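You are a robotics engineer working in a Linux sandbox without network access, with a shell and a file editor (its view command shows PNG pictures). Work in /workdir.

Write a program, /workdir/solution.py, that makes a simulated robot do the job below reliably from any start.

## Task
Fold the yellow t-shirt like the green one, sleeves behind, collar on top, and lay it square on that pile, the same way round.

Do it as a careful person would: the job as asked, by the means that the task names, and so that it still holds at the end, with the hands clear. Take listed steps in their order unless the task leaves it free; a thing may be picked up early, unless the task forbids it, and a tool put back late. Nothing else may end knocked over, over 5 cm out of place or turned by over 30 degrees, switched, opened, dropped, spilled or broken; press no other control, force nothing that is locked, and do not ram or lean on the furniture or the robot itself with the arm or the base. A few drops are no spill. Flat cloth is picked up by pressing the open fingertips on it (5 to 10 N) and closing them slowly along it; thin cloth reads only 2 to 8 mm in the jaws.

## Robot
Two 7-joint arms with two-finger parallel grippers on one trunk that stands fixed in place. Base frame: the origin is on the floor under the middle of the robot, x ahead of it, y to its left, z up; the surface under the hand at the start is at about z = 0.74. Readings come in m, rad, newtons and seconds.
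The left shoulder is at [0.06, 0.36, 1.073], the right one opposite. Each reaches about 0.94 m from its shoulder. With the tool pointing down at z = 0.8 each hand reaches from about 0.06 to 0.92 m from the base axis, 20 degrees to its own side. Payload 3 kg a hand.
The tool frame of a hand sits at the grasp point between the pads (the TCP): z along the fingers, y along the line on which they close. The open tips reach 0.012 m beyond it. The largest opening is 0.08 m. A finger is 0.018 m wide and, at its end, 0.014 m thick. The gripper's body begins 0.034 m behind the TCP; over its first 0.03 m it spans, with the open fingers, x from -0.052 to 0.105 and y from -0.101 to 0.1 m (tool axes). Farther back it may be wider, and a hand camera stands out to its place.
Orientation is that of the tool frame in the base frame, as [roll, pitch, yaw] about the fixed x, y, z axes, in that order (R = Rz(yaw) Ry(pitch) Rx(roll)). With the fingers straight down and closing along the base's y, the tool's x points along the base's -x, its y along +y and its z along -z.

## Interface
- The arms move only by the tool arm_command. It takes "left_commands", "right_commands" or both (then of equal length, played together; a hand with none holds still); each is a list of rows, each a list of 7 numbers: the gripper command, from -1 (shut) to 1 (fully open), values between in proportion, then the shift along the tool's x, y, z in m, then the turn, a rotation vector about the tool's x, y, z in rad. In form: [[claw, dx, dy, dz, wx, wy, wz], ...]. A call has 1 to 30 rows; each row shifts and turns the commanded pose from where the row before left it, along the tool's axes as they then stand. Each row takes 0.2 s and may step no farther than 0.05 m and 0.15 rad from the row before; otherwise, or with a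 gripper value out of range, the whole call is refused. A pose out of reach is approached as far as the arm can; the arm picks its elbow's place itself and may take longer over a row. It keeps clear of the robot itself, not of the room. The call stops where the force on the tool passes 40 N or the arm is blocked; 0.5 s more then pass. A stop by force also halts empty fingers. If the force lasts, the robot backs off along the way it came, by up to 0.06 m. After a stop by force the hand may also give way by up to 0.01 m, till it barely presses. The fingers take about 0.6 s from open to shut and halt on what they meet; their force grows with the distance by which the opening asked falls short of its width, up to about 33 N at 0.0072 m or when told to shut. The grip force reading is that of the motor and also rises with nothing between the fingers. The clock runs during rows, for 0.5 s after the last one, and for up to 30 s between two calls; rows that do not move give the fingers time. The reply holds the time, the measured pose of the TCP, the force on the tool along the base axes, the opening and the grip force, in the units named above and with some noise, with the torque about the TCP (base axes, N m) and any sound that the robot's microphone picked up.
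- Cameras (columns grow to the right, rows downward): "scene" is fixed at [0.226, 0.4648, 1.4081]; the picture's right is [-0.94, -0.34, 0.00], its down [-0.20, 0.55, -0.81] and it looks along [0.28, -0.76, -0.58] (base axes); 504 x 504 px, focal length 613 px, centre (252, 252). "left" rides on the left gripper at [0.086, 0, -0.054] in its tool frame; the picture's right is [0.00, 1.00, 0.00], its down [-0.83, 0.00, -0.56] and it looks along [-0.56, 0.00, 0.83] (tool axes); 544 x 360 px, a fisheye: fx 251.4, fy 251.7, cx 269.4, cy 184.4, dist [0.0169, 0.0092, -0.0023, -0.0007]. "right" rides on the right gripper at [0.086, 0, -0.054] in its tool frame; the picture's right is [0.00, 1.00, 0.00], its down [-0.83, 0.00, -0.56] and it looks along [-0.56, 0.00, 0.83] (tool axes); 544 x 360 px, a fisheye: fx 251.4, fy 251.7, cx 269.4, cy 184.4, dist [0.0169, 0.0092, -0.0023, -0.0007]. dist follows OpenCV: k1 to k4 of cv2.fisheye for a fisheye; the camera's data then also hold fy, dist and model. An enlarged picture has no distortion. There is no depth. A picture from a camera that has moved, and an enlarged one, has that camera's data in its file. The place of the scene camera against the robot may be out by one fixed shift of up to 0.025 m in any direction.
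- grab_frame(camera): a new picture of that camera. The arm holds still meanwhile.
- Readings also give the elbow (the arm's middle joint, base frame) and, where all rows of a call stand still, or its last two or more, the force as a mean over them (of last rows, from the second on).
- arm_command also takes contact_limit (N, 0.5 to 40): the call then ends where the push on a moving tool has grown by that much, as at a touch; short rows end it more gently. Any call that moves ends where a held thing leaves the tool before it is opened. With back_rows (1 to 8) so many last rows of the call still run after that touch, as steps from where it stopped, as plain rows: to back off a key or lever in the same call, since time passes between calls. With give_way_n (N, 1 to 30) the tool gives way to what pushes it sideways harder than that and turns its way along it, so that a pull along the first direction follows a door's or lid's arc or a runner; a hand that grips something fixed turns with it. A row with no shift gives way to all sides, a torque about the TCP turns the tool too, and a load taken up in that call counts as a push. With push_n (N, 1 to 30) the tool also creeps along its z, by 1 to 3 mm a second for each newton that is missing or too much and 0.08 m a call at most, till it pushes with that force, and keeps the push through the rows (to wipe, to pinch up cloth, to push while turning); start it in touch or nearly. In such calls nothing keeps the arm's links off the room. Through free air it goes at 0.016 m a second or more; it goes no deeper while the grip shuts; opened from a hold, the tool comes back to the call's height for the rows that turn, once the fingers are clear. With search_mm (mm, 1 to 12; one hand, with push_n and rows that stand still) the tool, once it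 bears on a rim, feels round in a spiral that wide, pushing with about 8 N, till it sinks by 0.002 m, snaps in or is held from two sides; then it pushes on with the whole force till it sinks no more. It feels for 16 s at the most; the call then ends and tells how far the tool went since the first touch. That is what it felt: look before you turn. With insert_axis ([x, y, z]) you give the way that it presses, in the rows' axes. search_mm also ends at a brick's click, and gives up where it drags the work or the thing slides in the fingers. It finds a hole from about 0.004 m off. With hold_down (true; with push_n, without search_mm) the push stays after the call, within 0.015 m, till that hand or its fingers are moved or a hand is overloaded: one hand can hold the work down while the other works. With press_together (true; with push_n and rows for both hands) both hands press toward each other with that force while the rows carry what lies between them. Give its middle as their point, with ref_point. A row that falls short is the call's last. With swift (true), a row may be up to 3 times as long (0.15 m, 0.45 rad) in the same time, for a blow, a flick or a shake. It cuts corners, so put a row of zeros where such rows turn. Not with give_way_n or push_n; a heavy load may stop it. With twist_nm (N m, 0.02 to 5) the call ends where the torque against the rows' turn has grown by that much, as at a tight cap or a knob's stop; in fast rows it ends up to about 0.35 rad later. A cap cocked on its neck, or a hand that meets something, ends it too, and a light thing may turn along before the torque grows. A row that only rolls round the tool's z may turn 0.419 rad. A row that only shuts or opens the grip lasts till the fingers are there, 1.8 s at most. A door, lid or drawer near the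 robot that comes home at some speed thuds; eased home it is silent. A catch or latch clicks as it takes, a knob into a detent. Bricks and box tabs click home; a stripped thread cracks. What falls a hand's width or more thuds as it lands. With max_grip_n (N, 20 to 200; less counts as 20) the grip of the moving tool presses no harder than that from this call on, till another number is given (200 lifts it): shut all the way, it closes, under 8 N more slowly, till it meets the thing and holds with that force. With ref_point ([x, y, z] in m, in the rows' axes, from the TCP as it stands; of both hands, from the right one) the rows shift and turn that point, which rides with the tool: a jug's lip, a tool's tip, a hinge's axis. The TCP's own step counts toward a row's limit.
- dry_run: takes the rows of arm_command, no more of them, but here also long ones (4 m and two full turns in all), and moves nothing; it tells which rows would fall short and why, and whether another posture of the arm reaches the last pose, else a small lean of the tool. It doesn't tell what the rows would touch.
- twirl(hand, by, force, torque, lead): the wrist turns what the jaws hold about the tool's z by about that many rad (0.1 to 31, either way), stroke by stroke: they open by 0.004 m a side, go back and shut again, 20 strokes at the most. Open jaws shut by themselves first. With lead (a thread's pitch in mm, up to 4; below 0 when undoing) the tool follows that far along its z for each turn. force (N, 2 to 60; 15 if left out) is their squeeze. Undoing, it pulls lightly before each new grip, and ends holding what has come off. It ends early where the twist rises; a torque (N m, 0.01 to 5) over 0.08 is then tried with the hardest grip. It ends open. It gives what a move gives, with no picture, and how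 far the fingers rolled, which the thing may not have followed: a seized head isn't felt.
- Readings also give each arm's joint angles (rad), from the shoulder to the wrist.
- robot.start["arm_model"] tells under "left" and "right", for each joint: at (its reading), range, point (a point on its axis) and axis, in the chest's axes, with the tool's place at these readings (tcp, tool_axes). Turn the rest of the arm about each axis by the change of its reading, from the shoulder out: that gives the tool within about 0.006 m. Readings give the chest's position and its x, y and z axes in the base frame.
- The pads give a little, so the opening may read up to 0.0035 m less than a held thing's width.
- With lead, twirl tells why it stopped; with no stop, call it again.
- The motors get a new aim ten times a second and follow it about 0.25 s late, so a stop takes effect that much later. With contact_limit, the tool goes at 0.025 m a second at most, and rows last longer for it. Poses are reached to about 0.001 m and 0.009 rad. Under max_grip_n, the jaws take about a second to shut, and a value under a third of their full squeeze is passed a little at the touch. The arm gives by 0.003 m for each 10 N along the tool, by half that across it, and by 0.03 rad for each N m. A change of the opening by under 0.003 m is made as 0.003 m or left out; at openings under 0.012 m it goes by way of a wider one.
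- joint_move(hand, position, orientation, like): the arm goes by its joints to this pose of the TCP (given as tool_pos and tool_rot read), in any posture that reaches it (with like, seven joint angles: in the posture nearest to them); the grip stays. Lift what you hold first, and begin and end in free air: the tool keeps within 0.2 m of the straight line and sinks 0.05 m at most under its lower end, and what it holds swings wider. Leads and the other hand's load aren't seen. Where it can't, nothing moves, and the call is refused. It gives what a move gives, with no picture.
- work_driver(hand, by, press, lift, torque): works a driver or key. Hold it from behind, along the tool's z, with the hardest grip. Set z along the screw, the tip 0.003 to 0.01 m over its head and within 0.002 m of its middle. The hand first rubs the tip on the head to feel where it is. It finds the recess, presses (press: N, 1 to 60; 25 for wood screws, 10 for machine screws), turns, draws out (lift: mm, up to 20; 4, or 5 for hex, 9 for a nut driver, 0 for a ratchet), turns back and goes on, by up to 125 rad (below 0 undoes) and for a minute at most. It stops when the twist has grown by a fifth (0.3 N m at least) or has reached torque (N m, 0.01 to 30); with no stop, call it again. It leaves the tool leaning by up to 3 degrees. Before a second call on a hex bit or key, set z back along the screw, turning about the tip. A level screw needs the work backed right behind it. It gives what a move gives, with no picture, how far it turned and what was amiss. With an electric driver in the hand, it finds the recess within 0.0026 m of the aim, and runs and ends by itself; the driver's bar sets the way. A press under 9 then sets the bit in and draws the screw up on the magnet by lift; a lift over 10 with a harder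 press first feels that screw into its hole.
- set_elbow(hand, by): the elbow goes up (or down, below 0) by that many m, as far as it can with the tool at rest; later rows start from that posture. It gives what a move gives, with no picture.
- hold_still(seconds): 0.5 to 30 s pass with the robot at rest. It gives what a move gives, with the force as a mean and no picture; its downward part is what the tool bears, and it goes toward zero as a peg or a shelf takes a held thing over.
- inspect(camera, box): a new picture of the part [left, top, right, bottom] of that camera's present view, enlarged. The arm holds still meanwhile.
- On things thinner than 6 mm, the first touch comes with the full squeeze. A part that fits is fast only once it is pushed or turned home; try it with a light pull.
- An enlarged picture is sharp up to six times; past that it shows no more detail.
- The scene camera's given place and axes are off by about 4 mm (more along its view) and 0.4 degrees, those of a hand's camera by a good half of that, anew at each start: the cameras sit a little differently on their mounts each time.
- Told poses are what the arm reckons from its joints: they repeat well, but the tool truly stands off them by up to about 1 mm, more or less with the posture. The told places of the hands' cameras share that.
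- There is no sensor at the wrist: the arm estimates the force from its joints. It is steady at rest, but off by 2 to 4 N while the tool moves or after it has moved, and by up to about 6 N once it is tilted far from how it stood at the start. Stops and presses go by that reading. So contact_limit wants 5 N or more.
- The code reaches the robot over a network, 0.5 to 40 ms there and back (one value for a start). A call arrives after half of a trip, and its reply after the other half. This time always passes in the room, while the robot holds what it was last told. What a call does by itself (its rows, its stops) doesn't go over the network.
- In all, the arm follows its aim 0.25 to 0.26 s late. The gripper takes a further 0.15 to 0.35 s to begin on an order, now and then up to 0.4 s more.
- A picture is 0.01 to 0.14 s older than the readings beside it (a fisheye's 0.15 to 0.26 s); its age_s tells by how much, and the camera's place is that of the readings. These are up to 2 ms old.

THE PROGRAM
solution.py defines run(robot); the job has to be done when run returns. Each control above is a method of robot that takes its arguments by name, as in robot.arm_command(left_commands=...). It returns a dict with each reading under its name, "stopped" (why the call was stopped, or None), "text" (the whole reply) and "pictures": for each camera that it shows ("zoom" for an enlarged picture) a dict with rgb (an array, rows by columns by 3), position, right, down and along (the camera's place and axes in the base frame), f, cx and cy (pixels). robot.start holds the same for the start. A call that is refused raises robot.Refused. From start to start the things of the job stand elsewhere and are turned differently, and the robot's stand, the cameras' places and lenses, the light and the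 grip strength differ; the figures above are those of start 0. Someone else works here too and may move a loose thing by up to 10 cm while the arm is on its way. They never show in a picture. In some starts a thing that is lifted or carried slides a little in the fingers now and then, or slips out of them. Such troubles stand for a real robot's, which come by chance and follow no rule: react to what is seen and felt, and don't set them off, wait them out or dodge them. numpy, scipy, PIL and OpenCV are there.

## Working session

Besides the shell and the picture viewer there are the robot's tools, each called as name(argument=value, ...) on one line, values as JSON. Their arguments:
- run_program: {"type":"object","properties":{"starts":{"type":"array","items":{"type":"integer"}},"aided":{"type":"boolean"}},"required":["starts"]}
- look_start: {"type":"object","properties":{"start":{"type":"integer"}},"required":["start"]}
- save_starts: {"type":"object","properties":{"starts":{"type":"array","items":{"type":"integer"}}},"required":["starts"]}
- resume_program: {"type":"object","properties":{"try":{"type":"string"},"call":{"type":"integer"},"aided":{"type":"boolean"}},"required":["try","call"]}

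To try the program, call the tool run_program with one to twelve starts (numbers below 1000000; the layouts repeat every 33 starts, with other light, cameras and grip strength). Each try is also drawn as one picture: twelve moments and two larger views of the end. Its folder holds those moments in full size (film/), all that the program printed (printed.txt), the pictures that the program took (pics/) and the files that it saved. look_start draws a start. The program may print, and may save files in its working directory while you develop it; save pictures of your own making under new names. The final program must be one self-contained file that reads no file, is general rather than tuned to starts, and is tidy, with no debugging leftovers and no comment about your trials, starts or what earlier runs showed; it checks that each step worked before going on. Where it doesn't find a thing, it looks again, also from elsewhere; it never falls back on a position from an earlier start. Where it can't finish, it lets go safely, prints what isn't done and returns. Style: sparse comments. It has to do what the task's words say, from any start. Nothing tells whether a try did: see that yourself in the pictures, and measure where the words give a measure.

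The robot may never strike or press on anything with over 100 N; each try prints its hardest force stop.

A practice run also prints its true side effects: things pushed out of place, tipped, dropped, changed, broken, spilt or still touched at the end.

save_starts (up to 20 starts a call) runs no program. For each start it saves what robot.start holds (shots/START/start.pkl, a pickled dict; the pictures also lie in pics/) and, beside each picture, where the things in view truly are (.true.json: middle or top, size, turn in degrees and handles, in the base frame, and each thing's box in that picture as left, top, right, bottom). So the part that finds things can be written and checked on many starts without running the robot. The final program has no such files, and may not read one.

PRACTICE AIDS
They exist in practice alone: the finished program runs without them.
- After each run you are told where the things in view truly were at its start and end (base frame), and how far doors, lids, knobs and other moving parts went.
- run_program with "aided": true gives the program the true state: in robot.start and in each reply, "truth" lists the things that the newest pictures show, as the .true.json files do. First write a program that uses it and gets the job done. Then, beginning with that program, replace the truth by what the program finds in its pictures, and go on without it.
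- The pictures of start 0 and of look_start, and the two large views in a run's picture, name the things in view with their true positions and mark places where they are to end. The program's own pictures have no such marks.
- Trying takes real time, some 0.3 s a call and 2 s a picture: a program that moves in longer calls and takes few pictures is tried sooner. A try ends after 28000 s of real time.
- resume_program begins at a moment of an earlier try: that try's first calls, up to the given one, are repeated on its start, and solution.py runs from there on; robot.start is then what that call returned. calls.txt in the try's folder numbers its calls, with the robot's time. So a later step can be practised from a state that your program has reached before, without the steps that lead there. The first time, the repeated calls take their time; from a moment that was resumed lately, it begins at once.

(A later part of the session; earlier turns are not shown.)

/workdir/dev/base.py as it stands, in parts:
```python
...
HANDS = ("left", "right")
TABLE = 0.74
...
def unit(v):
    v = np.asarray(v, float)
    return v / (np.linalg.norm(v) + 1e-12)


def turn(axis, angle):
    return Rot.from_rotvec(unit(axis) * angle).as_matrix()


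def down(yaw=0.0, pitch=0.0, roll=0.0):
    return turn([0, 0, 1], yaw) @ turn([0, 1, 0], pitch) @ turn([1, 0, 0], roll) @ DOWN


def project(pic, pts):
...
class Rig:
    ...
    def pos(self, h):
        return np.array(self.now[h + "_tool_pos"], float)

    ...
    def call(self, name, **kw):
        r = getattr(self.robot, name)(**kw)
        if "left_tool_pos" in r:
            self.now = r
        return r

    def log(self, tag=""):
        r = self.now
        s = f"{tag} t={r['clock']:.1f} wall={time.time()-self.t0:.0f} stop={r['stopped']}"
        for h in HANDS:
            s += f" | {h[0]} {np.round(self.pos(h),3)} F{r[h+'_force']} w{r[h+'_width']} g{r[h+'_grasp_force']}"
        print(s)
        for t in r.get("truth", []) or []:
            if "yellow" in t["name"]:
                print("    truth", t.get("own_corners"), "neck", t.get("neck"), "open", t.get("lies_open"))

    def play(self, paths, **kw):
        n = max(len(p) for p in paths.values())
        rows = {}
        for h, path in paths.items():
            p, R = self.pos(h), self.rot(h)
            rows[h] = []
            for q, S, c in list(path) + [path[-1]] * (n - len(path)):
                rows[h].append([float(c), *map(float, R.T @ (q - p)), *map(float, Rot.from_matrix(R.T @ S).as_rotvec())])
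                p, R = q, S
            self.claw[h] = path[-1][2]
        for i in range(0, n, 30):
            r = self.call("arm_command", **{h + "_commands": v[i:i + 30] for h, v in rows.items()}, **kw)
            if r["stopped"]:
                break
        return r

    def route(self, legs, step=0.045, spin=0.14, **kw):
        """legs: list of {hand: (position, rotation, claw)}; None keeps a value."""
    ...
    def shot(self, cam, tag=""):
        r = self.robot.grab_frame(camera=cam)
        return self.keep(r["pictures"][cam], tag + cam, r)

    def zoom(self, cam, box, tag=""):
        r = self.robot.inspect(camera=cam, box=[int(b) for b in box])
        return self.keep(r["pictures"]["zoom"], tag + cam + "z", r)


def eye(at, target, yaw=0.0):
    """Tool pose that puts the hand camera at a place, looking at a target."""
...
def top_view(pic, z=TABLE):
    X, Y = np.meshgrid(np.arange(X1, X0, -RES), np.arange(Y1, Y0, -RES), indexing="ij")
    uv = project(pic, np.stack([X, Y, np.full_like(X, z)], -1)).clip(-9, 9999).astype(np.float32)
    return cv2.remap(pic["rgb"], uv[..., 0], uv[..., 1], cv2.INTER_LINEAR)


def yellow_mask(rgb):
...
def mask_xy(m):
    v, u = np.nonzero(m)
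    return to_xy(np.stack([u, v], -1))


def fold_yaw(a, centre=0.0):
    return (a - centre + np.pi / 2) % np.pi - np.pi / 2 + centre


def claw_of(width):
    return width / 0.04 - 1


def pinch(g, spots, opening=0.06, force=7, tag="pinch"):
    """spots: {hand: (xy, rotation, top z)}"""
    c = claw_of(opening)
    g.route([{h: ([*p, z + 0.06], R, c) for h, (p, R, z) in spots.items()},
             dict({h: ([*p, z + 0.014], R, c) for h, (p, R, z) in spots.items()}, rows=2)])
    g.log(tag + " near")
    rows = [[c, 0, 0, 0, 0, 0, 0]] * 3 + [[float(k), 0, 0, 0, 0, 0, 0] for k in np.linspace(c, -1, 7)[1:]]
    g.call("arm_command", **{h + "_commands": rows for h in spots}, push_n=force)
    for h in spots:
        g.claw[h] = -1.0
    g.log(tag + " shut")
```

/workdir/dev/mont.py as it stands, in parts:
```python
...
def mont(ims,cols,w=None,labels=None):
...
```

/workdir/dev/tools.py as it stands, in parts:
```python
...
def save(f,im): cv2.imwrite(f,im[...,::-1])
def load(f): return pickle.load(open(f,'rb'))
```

run_program(starts=[4,6,9,25], aided=true)

```text
start 4: the program ran to its end; ended at 48 s after 21 calls; force stops 0; side effects: small tee is still touched; picture: runs/004_start4/film.png
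truly, at the start (base frame, m): yellow t-shirt middle [0.592, -0.043, 0.77], its own corners (two of the hem, then the upper outer ends) [[0.556, -0.036, 0.741], [0.558, 0.023, 0.742], [0.544, -0.017, 0.763], [0.626, -0.038, 0.741]], the middle of its top edge [0.617, 0.025, 0.743], 21% lying open; folded green t-shirt middle [0.534, -0.328, 0.771], turned -87.0 degrees; folded blue t-shirt middle [0.545, -0.323, 0.75], turned -90.0 degrees
truly, at the end (base frame, m): yellow t-shirt middle [0.546, 0.046, 1.206], its own corners (two of the hem, then the upper outer ends) [[0.565, 0.038, 1.117], [0.58, 0.017, 0.968], [0.543, 0.053, 1.018], [0.522, 0.062, 1.375]], the middle of its top edge [0.508, 0.059, 1.243], 12% lying open
0.526 -0.025  0.757] F[-1.2, -0.1, 7.4] w0.0077 g18.2 | r [ 0.451 -0.349  1.049] F[-0.6, 0.4, -1.2] w0.0799 g0.0
    truth [[0.561, -0.036, 0.742], [0.547, 0.009, 0.741], [0.542, -0.027, 0.754], [0.626, -0.038, 0.741]] neck [0.614, 0.025, 0.744] open 0.19
up t=16.2 wall=93 stop=stopped in row 14 (right hand): the arm was blocked (forearm on something outside); the commanded pose is now the measured one | l [0.523 0.027 1.197] F[-1.7, 1.0, -1.6] w0.0074 g18.2 | r [ 0.471 -0.314  1.092] F[0.1, -1.6, 1.3] w0.0799 g0.0
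    truth [[0.543, 0.037, 1.162], [0.534, 0.033, 1.162], [0.539, 0.028, 1.199], [0.505, 0.065, 0.864]] neck [0.511, 0.069, 0.958] open 0.09
shaken t=17.6 wall=106 stop=stopped in row 4 (right hand): the arm was blocked; the commanded pose is now the measured one | l [0.523 0.027 1.122] F[-2.0, 1.7, -0.7] w0.0074 g17.3 | r [ 0.47  -0.315  1.094] F[-2.5, -2.9, 1.0] w0.0799 g0.0
    truth [[0.539, 0.035, 1.087], [0.533, 0.035, 1.087], [0.539, 0.028, 1.125], [0.518, 0.053, 0.772]] neck [0.513, 0.067, 0.88] open 0.07
laid t=26.3 wall=173 stop=None | l [0.516 0.383 0.789] F[-1.5, 0.5, -1.7] w0.0074 g17.2 | r [ 0.58  -0.003  1.216] F[-0.8, 0.0, -1.5] w0.0799 g0.0
    truth [[0.527, 0.367, 0.755], [0.519, 0.375, 0.755], [0.532, 0.385, 0.785], [0.468, 0.074, 0.744]] neck [0.482, 0.176, 0.742] open 0.3
tip [0.532 0.06 ] [ 0.16832184 -0.98573209]
pinch near t=33.4 wall=203 stop=None | l [0.52 0.42 0.95] F[-1.9, -0.4, -2.1] w0.0799 g0.2 | r [0.528 0.085 0.764] F[-0.9, -0.4, 0.2] w0.06 g0.0
    truth [[0.527, 0.368, 0.749], [0.52, 0.381, 0.746], [0.532, 0.417, 0.752], [0.468, 0.074, 0.743]] neck [0.482, 0.176, 0.742] open 0.32
pinch shut t=42.7 wall=257 stop=None | l [0.52 0.42 0.95] F[-1.6, 0.4, -2.2] w0.0799 g0.0 | r [0.529 0.087 0.758] F[1.3, 2.4, 6.7] w0.0038 g31.0
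    truth [[0.527, 0.368, 0.749], [0.52, 0.381, 0.746], [0.532, 0.417, 0.752], [0.493, 0.067, 0.749]] neck [0.48, 0.176, 0.742] open 0.3
up t=47.0 wall=290 stop=None | l [0.479 0.449 1.163] F[-0.4, -0.2, -2.0] w0.0799 g0.0 | r [0.52  0.05  1.416] F[1.3, -2.0, 1.7] w0.0036 g30.8
    truth [[0.559, 0.041, 1.118], [0.58, 0.028, 0.975], [0.542, 0.054, 1.021], [0.52, 0.056, 1.375]] neck [0.502, 0.042, 1.246] open 0.12
shaken t=48.5 wall=302 stop=None | l [0.479 0.449 1.162] F[-0.5, 0.1, 0.4] w0.0799 g0.1 | r [0.521 0.049 1.417] F[4.0, -1.2, -0.3] w0.0036 g30.8
    truth [[0.565, 0.038, 1.116], [0.579, 0.017, 0.968], [0.545, 0.051, 1.017], [0.522, 0.062, 1.375]] neck [0.506, 0.061, 1.243] open 0.12

start 6: the program ran to its end; ended at 47 s after 21 calls; force stops 0; side effects: small tee is still touched; picture: runs/004_start6/film.png
truly, at the start (base frame, m): yellow t-shirt middle [0.543, -0.094, 0.77], its own corners (two of the hem, then the upper outer ends) [[0.508, -0.083, 0.741], [0.516, -0.025, 0.742], [0.498, -0.063, 0.763], [0.577, -0.093, 0.741]], the middle of its top edge [0.575, -0.029, 0.743], 21% lying open; folded green t-shirt middle [0.519, -0.364, 0.771], turned -79.0 degrees; folded blue t-shirt middle [0.53, -0.352, 0.75], turned -82.0 degrees; scrap tray middle [0.768, 0.525, 0.751], turned -90.0 degrees
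truly, at the end (base frame, m): yellow t-shirt middle [0.55, 0.05, 1.166], its own corners (two of the hem, then the upper outer ends) [[0.495, 0.073, 1.153], [0.508, 0.057, 1.4], [0.507, 0.052, 1.102], [0.593, -0.005, 0.952]], the middle of its top edge [0.491, 0.114, 1.024], 13% lying open
7.8] w0.0095 g40.8 | r [ 0.452 -0.351  1.049] F[-0.4, -3.5, -0.2] w0.0801 g0.0
    truth [[0.506, -0.085, 0.742], [0.519, -0.028, 0.743], [0.499, -0.065, 0.76], [0.572, -0.094, 0.741]] neck [0.579, -0.037, 0.742] open 0.18
up t=16.6 wall=123 stop=stopped in row 13 (right hand): the arm was blocked (forearm on something outside); the commanded pose is now the measured one | l [ 0.542 -0.013  1.188] F[-0.7, -0.4, -0.7] w0.0088 g40.2 | r [ 0.471 -0.315  1.09 ] F[0.8, -3.6, 0.2] w0.0801 g0.1
    truth [[0.508, 0.009, 0.984], [0.489, -0.033, 0.892], [0.494, 0.025, 0.931], [0.513, 0.005, 1.112]] neck [0.524, 0.005, 1.096] open 0.11
shaken t=18.6 wall=143 stop=stopped in row 4 (right hand): the arm was blocked; the commanded pose is now the measured one | l [ 0.543 -0.013  1.16 ] F[-0.4, -1.2, -1.1] w0.0088 g40.4 | r [ 0.472 -0.317  1.09 ] F[0.6, -4.7, 0.0] w0.0801 g0.1
    truth [[0.509, 0.002, 0.951], [0.491, -0.031, 0.859], [0.491, 0.027, 0.9], [0.515, 0.005, 1.083]] neck [0.525, 0.007, 1.065] open 0.11
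laid t=26.8 wall=224 stop=None | l [0.519 0.38  0.79 ] F[-1.8, -2.5, 0.7] w0.0088 g39.9 | r [ 5.800e-01 -1.000e-03  1.217e+00] F[-1.4, -2.7, -0.8] w0.0801 g0.1
    truth [[0.457, 0.224, 0.754], [0.434, 0.102, 0.744], [0.433, 0.208, 0.741], [0.465, 0.343, 0.766]] neck [0.48, 0.346, 0.753] open 0.29
tip [0.424 0.112] [-0.40747073 -0.91321827]
pinch near t=32.2 wall=246 stop=None | l [0.519 0.42  0.95 ] F[-1.1, -1.5, 1.0] w0.0798 g0.0 | r [0.435 0.136 0.764] F[-0.3, -2.9, -0.2] w0.0598 g0.1
    truth [[0.457, 0.224, 0.754], [0.434, 0.102, 0.744], [0.433, 0.208, 0.741], [0.466, 0.342, 0.766]] neck [0.48, 0.345, 0.753] open 0.3
pinch shut t=40.9 wall=300 stop=None | l [0.519 0.42  0.95 ] F[-1.1, -1.5, 0.9] w0.0798 g0.0 | r [0.436 0.137 0.754] F[-1.2, -3.9, 7.3] w0.0038 g26.0
    truth [[0.46, 0.223, 0.754], [0.423, 0.119, 0.755], [0.435, 0.207, 0.741], [0.465, 0.341, 0.765]] neck [0.479, 0.344, 0.753] open 0.27
up t=44.9 wall=328 stop=None | l [0.478 0.449 1.163] F[-1.2, -0.9, 0.5] w0.0798 g0.0 | r [0.523 0.051 1.415] F[-1.8, -3.5, -1.8] w0.0038 g25.3
    truth [[0.493, 0.05, 1.155], [0.507, 0.057, 1.4], [0.516, 0.031, 1.104], [0.604, 0.007, 0.959]] neck [0.495, 0.11, 1.029] open 0.14
shaken t=47.1 wall=341 stop=None | l [0.478 0.45  1.163] F[-2.2, -0.9, 0.3] w0.0798 g0.1 | r [0.523 0.051 1.414] F[-0.2, -2.5, -1.5] w0.0038 g24.8
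    truth [[0.496, 0.074, 1.153], [0.508, 0.057, 1.4], [0.507, 0.051, 1.102], [0.593, -0.005, 0.952]] neck [0.491, 0.114, 1.025] open 0.13

start 9: the program ran to its end; ended at 41 s after 21 calls; force stops 0; side effects: small tee is still touched; picture: runs/004_start9/film.png
truly, at the start (base frame, m): yellow t-shirt middle [0.53, -0.094, 0.77], its own corners (two of the hem, then the upper outer ends) [[0.495, -0.084, 0.741], [0.502, -0.025, 0.742], [0.485, -0.063, 0.763], [0.565, -0.092, 0.741]], the middle of its top edge [0.561, -0.029, 0.743], 21% lying open; folded green t-shirt middle [0.543, -0.357, 0.771], turned -117.0 degrees; folded blue t-shirt middle [0.552, -0.353, 0.75], turned -119.0 degrees
truly, at the end (base frame, m): yellow t-shirt middle [0.481, 0.301, 0.833], its own corners (two of the hem, then the upper outer ends) [[0.502, 0.199, 0.862], [0.475, 0.22, 0.925], [0.562, 0.291, 0.741], [0.465, 0.222, 0.945]], the middle of its top edge [0.545, 0.338, 0.765], 21% lying open; scrap tray middle [0.718, 0.475, 0.751], turned -90.0 degrees; pump head middle [0.598, 0.755, 0.749], turned -90.0 degrees; valve plate middle [0.688, 0.755, 0.75], turned -90.0 degrees
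F[0.2, 0.4, 1.0] w0.0799 g0.0
    truth [[0.495, -0.084, 0.741], [0.502, -0.025, 0.742], [0.485, -0.063, 0.763], [0.565, -0.092, 0.741]] neck [0.562, -0.028, 0.742] open 0.21
pinch shut t=12.9 wall=60 stop=None | l [ 0.566 -0.015  0.758] F[-0.4, 1.0, 6.6] w0.0067 g12.5 | r [ 0.449 -0.35   1.049] F[0.2, 0.4, 1.0] w0.0799 g0.2
    truth [[0.495, -0.084, 0.742], [0.503, -0.024, 0.742], [0.485, -0.059, 0.76], [0.565, -0.092, 0.741]] neck [0.57, -0.027, 0.741] open 0.2
up t=16.6 wall=94 stop=None | l [0.521 0.048 1.328] F[-0.3, 0.2, -1.0] w0.0052 g20.5 | r [ 0.48 -0.3   1.11] F[-2.1, 0.7, -3.6] w0.0799 g0.1
    truth [[0.446, 0.073, 0.974], [0.521, 0.08, 1.022], [0.579, 0.084, 1.185], [0.505, 0.014, 1.054]] neck [0.555, 0.022, 1.253] open 0.13
shaken t=18.8 wall=110 stop=None | l [0.522 0.048 1.326] F[-0.5, -0.5, 0.9] w0.0052 g20.4 | r [ 0.48 -0.3   1.11] F[-0.5, 2.8, 0.9] w0.0799 g0.0
    truth [[0.456, 0.062, 0.961], [0.525, 0.065, 1.015], [0.57, 0.081, 1.178], [0.509, 0.009, 1.05]] neck [0.553, 0.019, 1.249] open 0.11
laid t=28.7 wall=184 stop=None | l [0.521 0.38  0.792] F[-0.4, 1.1, -0.9] w0.0054 g21.4 | r [5.780e-01 1.000e-03 1.218e+00] F[3.2, -0.5, 0.8] w0.0799 g0.1
    truth [[0.424, 0.11, 0.742], [0.486, 0.127, 0.755], [0.561, 0.291, 0.741], [0.467, 0.132, 0.773]] neck [0.537, 0.312, 0.764] open 0.26
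tip [0.466 0.128] [-0.11698599 -0.99313357]
pinch near t=34.4 wall=204 stop=None | l [0.52  0.421 0.95 ] F[-0.1, 1.3, 0.4] w0.0799 g0.1 | r [0.469 0.152 0.765] F[0.0, 0.1, 1.7] w0.0599 g0.0
    truth [[0.424, 0.109, 0.742], [0.486, 0.126, 0.753], [0.561, 0.291, 0.741], [0.46, 0.129, 0.77]] neck [0.538, 0.319, 0.76] open 0.27
pinch shut t=38.1 wall=234 stop=None | l [0.52  0.421 0.95 ] F[0.0, 1.4, 0.3] w0.0799 g0.1 | r [0.47  0.152 0.762] F[-2.3, 1.3, 5.2] w0.0094 g21.1
    truth [[0.45, 0.108, 0.742], [0.475, 0.128, 0.756], [0.562, 0.291, 0.741], [0.465, 0.131, 0.776]] neck [0.539, 0.319, 0.759] open 0.26
up t=39.7 wall=247 stop=None | l [0.52  0.421 0.95 ] F[0.2, 1.8, 0.4] w0.0799 g0.1 | r [0.469 0.243 0.931] F[0.4, -0.1, -0.5] w0.009 g21.0
    truth [[0.503, 0.202, 0.864], [0.474, 0.219, 0.925], [0.562, 0.291, 0.741], [0.464, 0.222, 0.945]] neck [0.541, 0.328, 0.763] open 0.2
shaken t=41.0 wall=261 stop=None | l [0.52  0.421 0.95 ] F[-0.2, 0.5, -0.1] w0.0799 g0.0 | r [0.47  0.244 0.931] F[0.7, 0.4, -0.6] w0.009 g21.2
    truth [[0.499, 0.199, 0.861], [0.475, 0.22, 0.925], [0.562, 0.291, 0.741], [0.465, 0.222, 0.945]] neck [0.545, 0.339, 0.763] open 0.21

start 25: the program ran to its end; ended at 53 s after 21 calls; force stops 0; side effects: small tee is still touched; picture: runs/004_start25/film.png
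truly, at the start (base frame, m): yellow t-shirt middle [0.604, -0.041, 0.77], its own corners (two of the hem, then the upper outer ends) [[0.567, -0.044, 0.741], [0.553, 0.013, 0.742], [0.55, -0.029, 0.763], [0.635, -0.027, 0.741]], the middle of its top edge [0.609, 0.031, 0.743], 21% lying open; folded green t-shirt middle [0.519, -0.384, 0.771], turned -96.0 degrees; folded blue t-shirt middle [0.529, -0.387, 0.75], turned -99.0 degrees; scrap tray middle [0.768, 0.525, 0.751], turned -90.0 degrees
truly, at the end (base frame, m): yellow t-shirt middle [0.562, 0.063, 1.363], its own corners (two of the hem, then the upper outer ends) [[0.574, 0.066, 1.332], [0.548, 0.113, 1.347], [0.561, 0.085, 1.285], [0.557, 0.052, 1.212]], the middle of its top edge [0.629, 0.03, 1.28], 11% lying open
604 -0.043  0.791] F[-1.6, -3.4, 1.8] w0.0 g0.1 | r [ 0.45  -0.35   1.052] F[-0.3, 0.1, 0.3] w0.0799 g0.1
    truth [[0.567, -0.044, 0.741], [0.553, 0.015, 0.742], [0.55, -0.027, 0.76], [0.636, -0.027, 0.741]] neck [0.61, 0.035, 0.742] open 0.21
up t=20.6 wall=102 stop=stopped in row 13 (right hand): the arm was blocked (forearm on something outside); the commanded pose is now the measured one | l [0.544 0.025 1.205] F[-2.9, -0.1, 3.4] w0.0 g0.0 | r [ 0.471 -0.313  1.092] F[-0.1, 0.3, -3.3] w0.0799 g0.0
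    truth [[0.567, -0.044, 0.742], [0.553, 0.014, 0.742], [0.549, -0.027, 0.761], [0.636, -0.027, 0.741]] neck [0.61, 0.035, 0.742] open 0.21
shaken t=21.9 wall=105 stop=stopped in row 4 (right hand): the arm was blocked; the commanded pose is now the measured one | l [0.543 0.022 1.187] F[-0.5, -1.4, -0.1] w0.0 g0.1 | r [ 0.471 -0.315  1.094] F[2.2, 3.0, -4.4] w0.0799 g0.2
    truth [[0.567, -0.044, 0.742], [0.553, 0.014, 0.742], [0.549, -0.027, 0.761], [0.636, -0.027, 0.741]] neck [0.61, 0.035, 0.742] open 0.21
laid t=31.6 wall=114 stop=None | l [0.519 0.381 0.789] F[-0.7, 0.3, 0.6] w0.0 g0.0 | r [ 0.579 -0.002  1.216] F[-1.4, 1.6, 1.6] w0.0799 g0.1
    truth [[0.567, -0.044, 0.742], [0.553, 0.014, 0.742], [0.549, -0.027, 0.761], [0.636, -0.027, 0.741]] neck [0.61, 0.035, 0.742] open 0.21
tip [ 0.602 -0.134] [ 0.07255753 -0.99736423]
pinch near t=37.8 wall=127 stop=None | l [0.521 0.421 0.95 ] F[-1.5, -4.0, 0.6] w0.0799 g0.0 | r [ 0.601 -0.109  0.765] F[0.5, 0.0, 3.1] w0.0599 g0.4
    truth [[0.567, -0.044, 0.742], [0.552, 0.012, 0.742], [0.549, -0.029, 0.761], [0.636, -0.027, 0.741]] neck [0.611, 0.034, 0.743] open 0.2
pinch shut t=46.9 wall=209 stop=None | l [0.521 0.421 0.95 ] F[-1.4, -4.1, 0.7] w0.0799 g0.1 | r [ 0.601 -0.109  0.76 ] F[0.8, 0.4, 6.9] w0.0107 g34.0
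    truth [[0.561, -0.04, 0.741], [0.547, 0.011, 0.742], [0.544, -0.03, 0.759], [0.636, -0.027, 0.741]] neck [0.61, 0.032, 0.744] open 0.19
up t=51.0 wall=255 stop=None | l [0.479 0.449 1.163] F[-2.6, -0.5, 1.5] w0.0799 g0.0 | r [0.52  0.054 1.416] F[1.7, 0.8, -3.4] w0.0092 g29.0
    truth [[0.578, 0.068, 1.345], [0.551, 0.11, 1.352], [0.546, 0.115, 1.355], [0.57, 0.064, 1.231]] neck [0.636, 0.029, 1.289] open 0.12
shaken t=53.2 wall=279 stop=None | l [0.479 0.45  1.163] F[-0.6, 0.7, 0.3] w0.0799 g0.0 | r [0.52  0.055 1.415] F[1.0, 0.5, -0.3] w0.0092 g29.4
    truth [[0.574, 0.066, 1.332], [0.548, 0.113, 1.348], [0.56, 0.084, 1.286], [0.557, 0.051, 1.212]] neck [0.63, 0.029, 1.28] open 0.11
```

```bash
cd /workdir; ls runs
```

```text
003_start4
004_start25
004_start4
004_start6
004_start9
```

```bash
cd /workdir; python3 -c "
from dev.tools import *
ims=[]
for s in [4,6,9]:
    for f in sorted(glob.glob(f'runs/004_start{s}/v*z.pkl')):
        if 'v004' in f or 'v007' in f: continue
        ims.append(load(f)['rgb'][::-1,::-1])
save('dev/m1.png',mont(ims,4,480))
"
```

```text
(no output)
```

View /workdir/dev/m1.png

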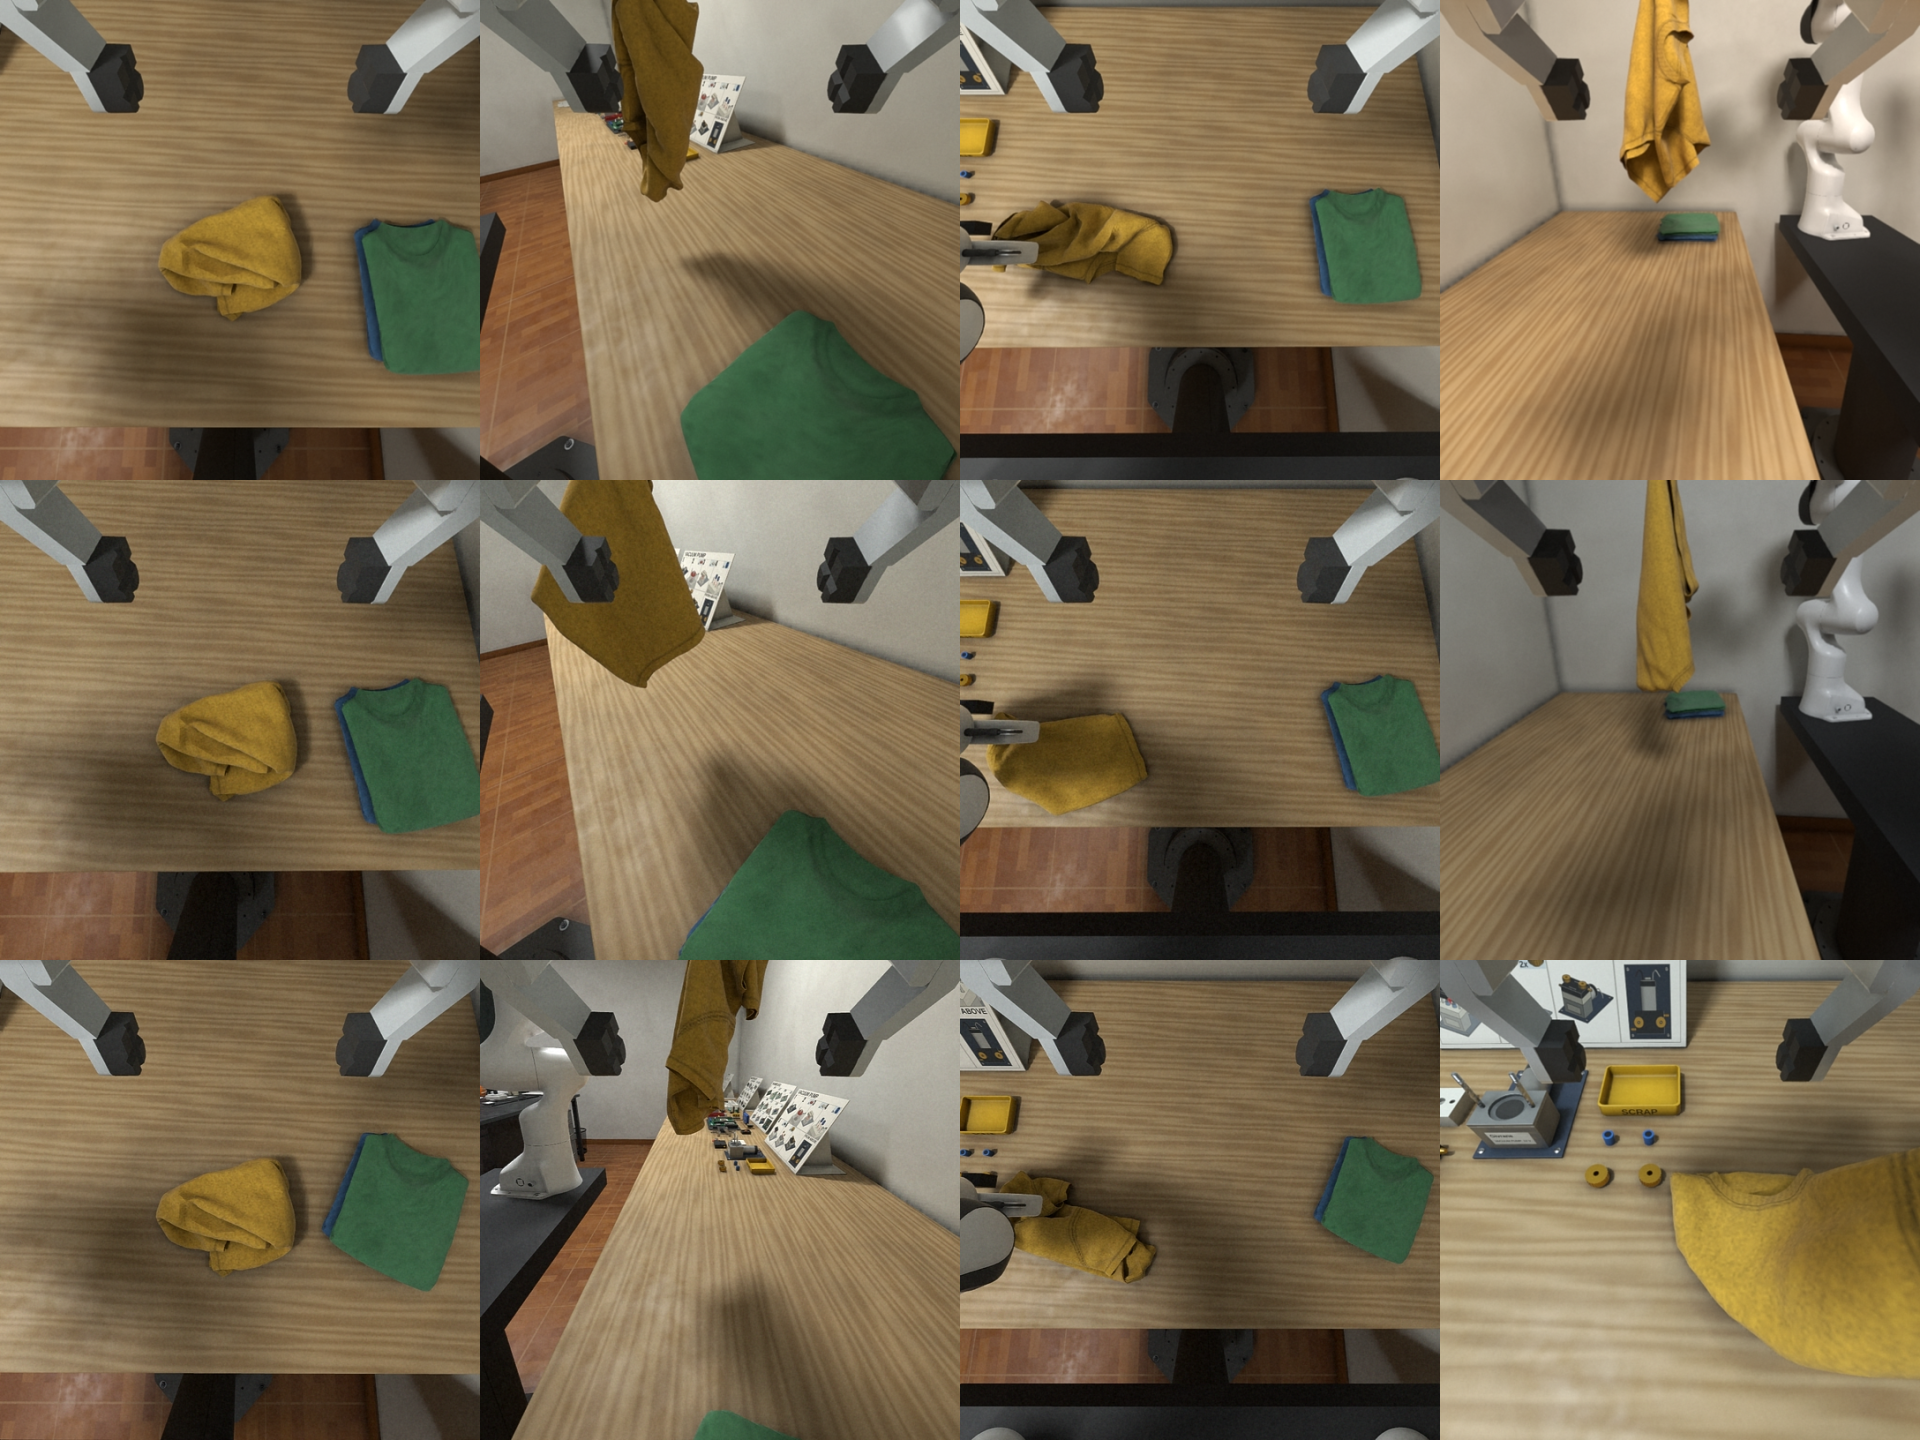

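```bash
cd /workdir; python3 - <<'E'
s=open('dev/base.py').read()
s=s[:s.index('def pinch(')]
s=s.replace('''            if r["stopped"]:
                break
''','''            want = {h: p[min(i + 29, len(p) - 1)][0] for h, p in paths.items()}
            miss = max(np.linalg.norm(self.pos(h) - p) for h, p in want.items())
            if r["stopped"] or miss > 0.015:
                print("   !! miss", round(miss, 3), r["stopped"], [l for l in r["text"].split("\\n") if not l.startswith(("left_", "right_", "chest", "clock")) and "joints allow" not in l])
                break
''')
s=s.replace('''        print(s)
''','''        print(s, "el", np.round(r["right_elbow"], 2))
''')
s+='''def pinch(g, spots, opening=0.06, force=7, tag="pinch", n=6):
    """spots: {hand: (xy, rotation, top z)}"""
    c = claw_of(opening)
    g.route([{h: ([*p, z + 0.05], R, c) for h, (p, R, z) in spots.items()},
             dict({h: ([*p, z + 0.012], R, c) for h, (p, R, z) in spots.items()}, rows=2)])
    g.log(tag + " near")
    rows = [[c, 0, 0, 0, 0, 0, 0]] * 3 + [[float(k), 0.0002 * (-1) ** i, 0, 0, 0, 0, 0] for i, k in enumerate(np.linspace(c, -1, n + 1)[1:])] + [[-1, 0, 0, 0, 0, 0, 0]]
    g.call("arm_command", **{h + "_commands": rows for h in spots}, push_n=force)
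    for h in spots:
        g.claw[h] = -1.0
    g.log(tag + " shut")
'''
open('dev/base.py','w').write(s)
E
cat > dev/e3.py <<'E'

SIDE = {"left": 1, "right": -1}
OTHER = {"left": "right", "right": "left"}
X, YC = 0.53, 0.11


def inward(h, extra=0.0, pitch=0.0):
    return turn([0, 1, 0], pitch) @ down(-SIDE[h] * np.pi / 2 + extra)


def survey(g, h, tag, z=TABLE + 0.008):
    pic = g.shot(h, tag)
    P = mask_xy(yellow_mask(top_view(pic, z)))
    uv = project(pic, np.c_[P, np.full(len(P), z)])
    c, r = (uv.max(0) + uv.min(0)) / 2, (uv.max(0) - uv.min(0)).max() / 2 + 12
    g.zoom(h, np.clip([c[0] - r, c[1] - r, c[0] + r, c[1] + r], 0, [544, 360, 544, 360]), tag)
    return P


def tip_spot(P, tip, h, inset=0.022):
    u = unit(tip - P[np.linalg.norm(P - tip, axis=1) < 0.05].mean(0))
    yaw = fold_yaw(np.arctan2(u[1], u[0]), -SIDE[h] * 1.3)
    return tip - inset * u, down(yaw), 0.748


def own(g):
    return np.array([t for t in g.now["truth"] if "yellow" in t["name"]][0]["own_corners"])


def hang_and_lay(g, h, length):
    s, o = SIDE[h], OTHER[h]
    p = g.pos(h)
    top = 0.76 + length
    y0 = YC - s * 0.15
    g.route([{h: (p + [0, 0, 0.1],), o: ([0.42, -s * 0.42, 1.1], inward(o), 1)},
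             {h: ([X, y0, top], inward(h, 0, -0.3))}, {h: ([X, y0, top - 0.1],), "step": 0.1}, {h: ([X, y0, top],), "step": 0.1},
             {h: ([X, YC + s * 0.2, 0.82], inward(h))},
             {h: ([X, YC + s * 0.24, 0.775],), o: eye([X, YC - s * 0.15, 1.2], [X, YC + s * 0.02, 0.74], -SIDE[o] * np.pi / 2)}], swift=True, step=0.07, spin=0.25)
    g.log("laid")
    return survey(g, o, "laid")


def spread(g, gap, length, way=1):
    def both(x, z, pitch=0.0, k=1.0):
        return {h: ([x, YC + SIDE[h] * gap * k / 2, z], inward(h, 0, pitch)) for h in HANDS}
    xs = (0.40, 0.40 + length) if way > 0 else (0.38 + length, 0.38)
    g.route([{h: (g.pos(h) + [0, 0, 0.1],) for h in HANDS}, both(xs[0], 0.8 + length), dict(both(xs[0], 0.7 + length), step=0.1), dict(both(xs[0], 0.8 + length), step=0.1)], swift=True, step=0.07, spin=0.25)
    g.log("hung")
    g.route([both(xs[0], 0.74 + length), both(xs[1] - way * 0.05, 0.80), both(xs[1], 0.765)])
    g.log("spread")
    at = {h: g.pos(h)[:2] for h in HANDS}
    g.route([{h: (None, None, 0.0) for h in HANDS} | {"rows": 1}, {h: (g.pos(h) + [0, 0, 0.1],) for h in HANDS}])
    g.route([{"right": ([0.42, -0.36, 1.1], inward("right"), 1), "left": eye([0.58, YC, 1.32], [0.7, YC, 0.74]) + (1,)}], swift=True, step=0.1, spin=0.3)
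    g.log("free")
    return at, survey(g, "left", "flat")


def two(g, P, a, b):
    if a[1] < b[1]:
        a, b = b, a
    spots = {"left": tip_spot(P, a, "left"), "right": tip_spot(P, b, "right")}
    g.route([{h: ([*s[0], 0.9], s[1]) for h, s in spots.items()}], swift=True, step=0.1, spin=0.3)
    pinch(g, spots)
    return np.linalg.norm(spots["left"][0] - spots["right"][0])


def run(robot):
    g = Rig(robot)
    T = {t["name"]: t for t in robot.start["truth"]}
    c = np.array(T["yellow t-shirt"]["centre"])
    var = {592: 0, 543: 1, 530: 2, 604: 3, 607: 1, 526: 1, 589: 4, 552: 2}[int(round(c[0] * 1000))]
    g.route([{"right": ([0.42, -0.36, 1.1], inward("right")), "left": eye([0.55, YC, 1.35], [0.68, YC, 0.74])}], swift=True, step=0.1, spin=0.3)
    P = survey(g, "left", "heap", 0.76)
    d = [[-1, 0], [1, -0.3], [0, 1], [-0.5, -1], [1, 0.2]][var]
    spot, R, _ = tip_spot(P, P[np.argmax(P @ d)], "left", 0.02)
    g.route([{"left": ([*spot, 0.9], R)}], swift=True, step=0.1, spin=0.3)
    pinch(g, {"left": (spot, R, 0.755)})
    P = hang_and_lay(g, "left", 0.45)
    hand = g.pos("left")[:2]
    s = tip_spot(P, P[np.argmax(np.linalg.norm(P - hand, axis=1) * (P[:, 1] < hand[1]))], "right")
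    g.route([{"left": (None, None, 0.5)}, {"left": ([X, 0.40, 0.95],), "right": ([*s[0], 0.9], s[1])}], swift=True, step=0.1, spin=0.3)
    pinch(g, {"right": s})
    P = hang_and_lay(g, "right", 0.52)
    hand = g.pos("right")[:2]
    s = tip_spot(P, P[np.argmax(np.linalg.norm(P - hand, axis=1) * (P[:, 1] > hand[1]))], "left")
    g.route([{"left": ([*s[0], 0.9], s[1])}], swift=True, step=0.1, spin=0.3)
    pinch(g, {"left": s})
    gap = np.linalg.norm(g.pos("left") - g.pos("right"))
    print("gap", gap)
    at, P = spread(g, gap, 0.3, 1)
    D = P[np.argmin(P[:, 0])]
    far = max(at.values(), key=lambda p: np.linalg.norm(p - D))
    B = P[np.argmax((P - far) @ unit(far - P.mean(0)) * (np.linalg.norm(P - far, axis=1) < 0.06))]
    gap = two(g, P, D, B)
    print("gap", gap)
    at, P = spread(g, gap, 0.38, 1)
    o = own(g)[:, :2]
    gap = two(g, P, o[0], o[1])
    print("gap", gap)
    at, P = spread(g, gap, 0.42, 1)
E
cat dev/base.py dev/e3.py > solution.py
```

```text
(no output)
```

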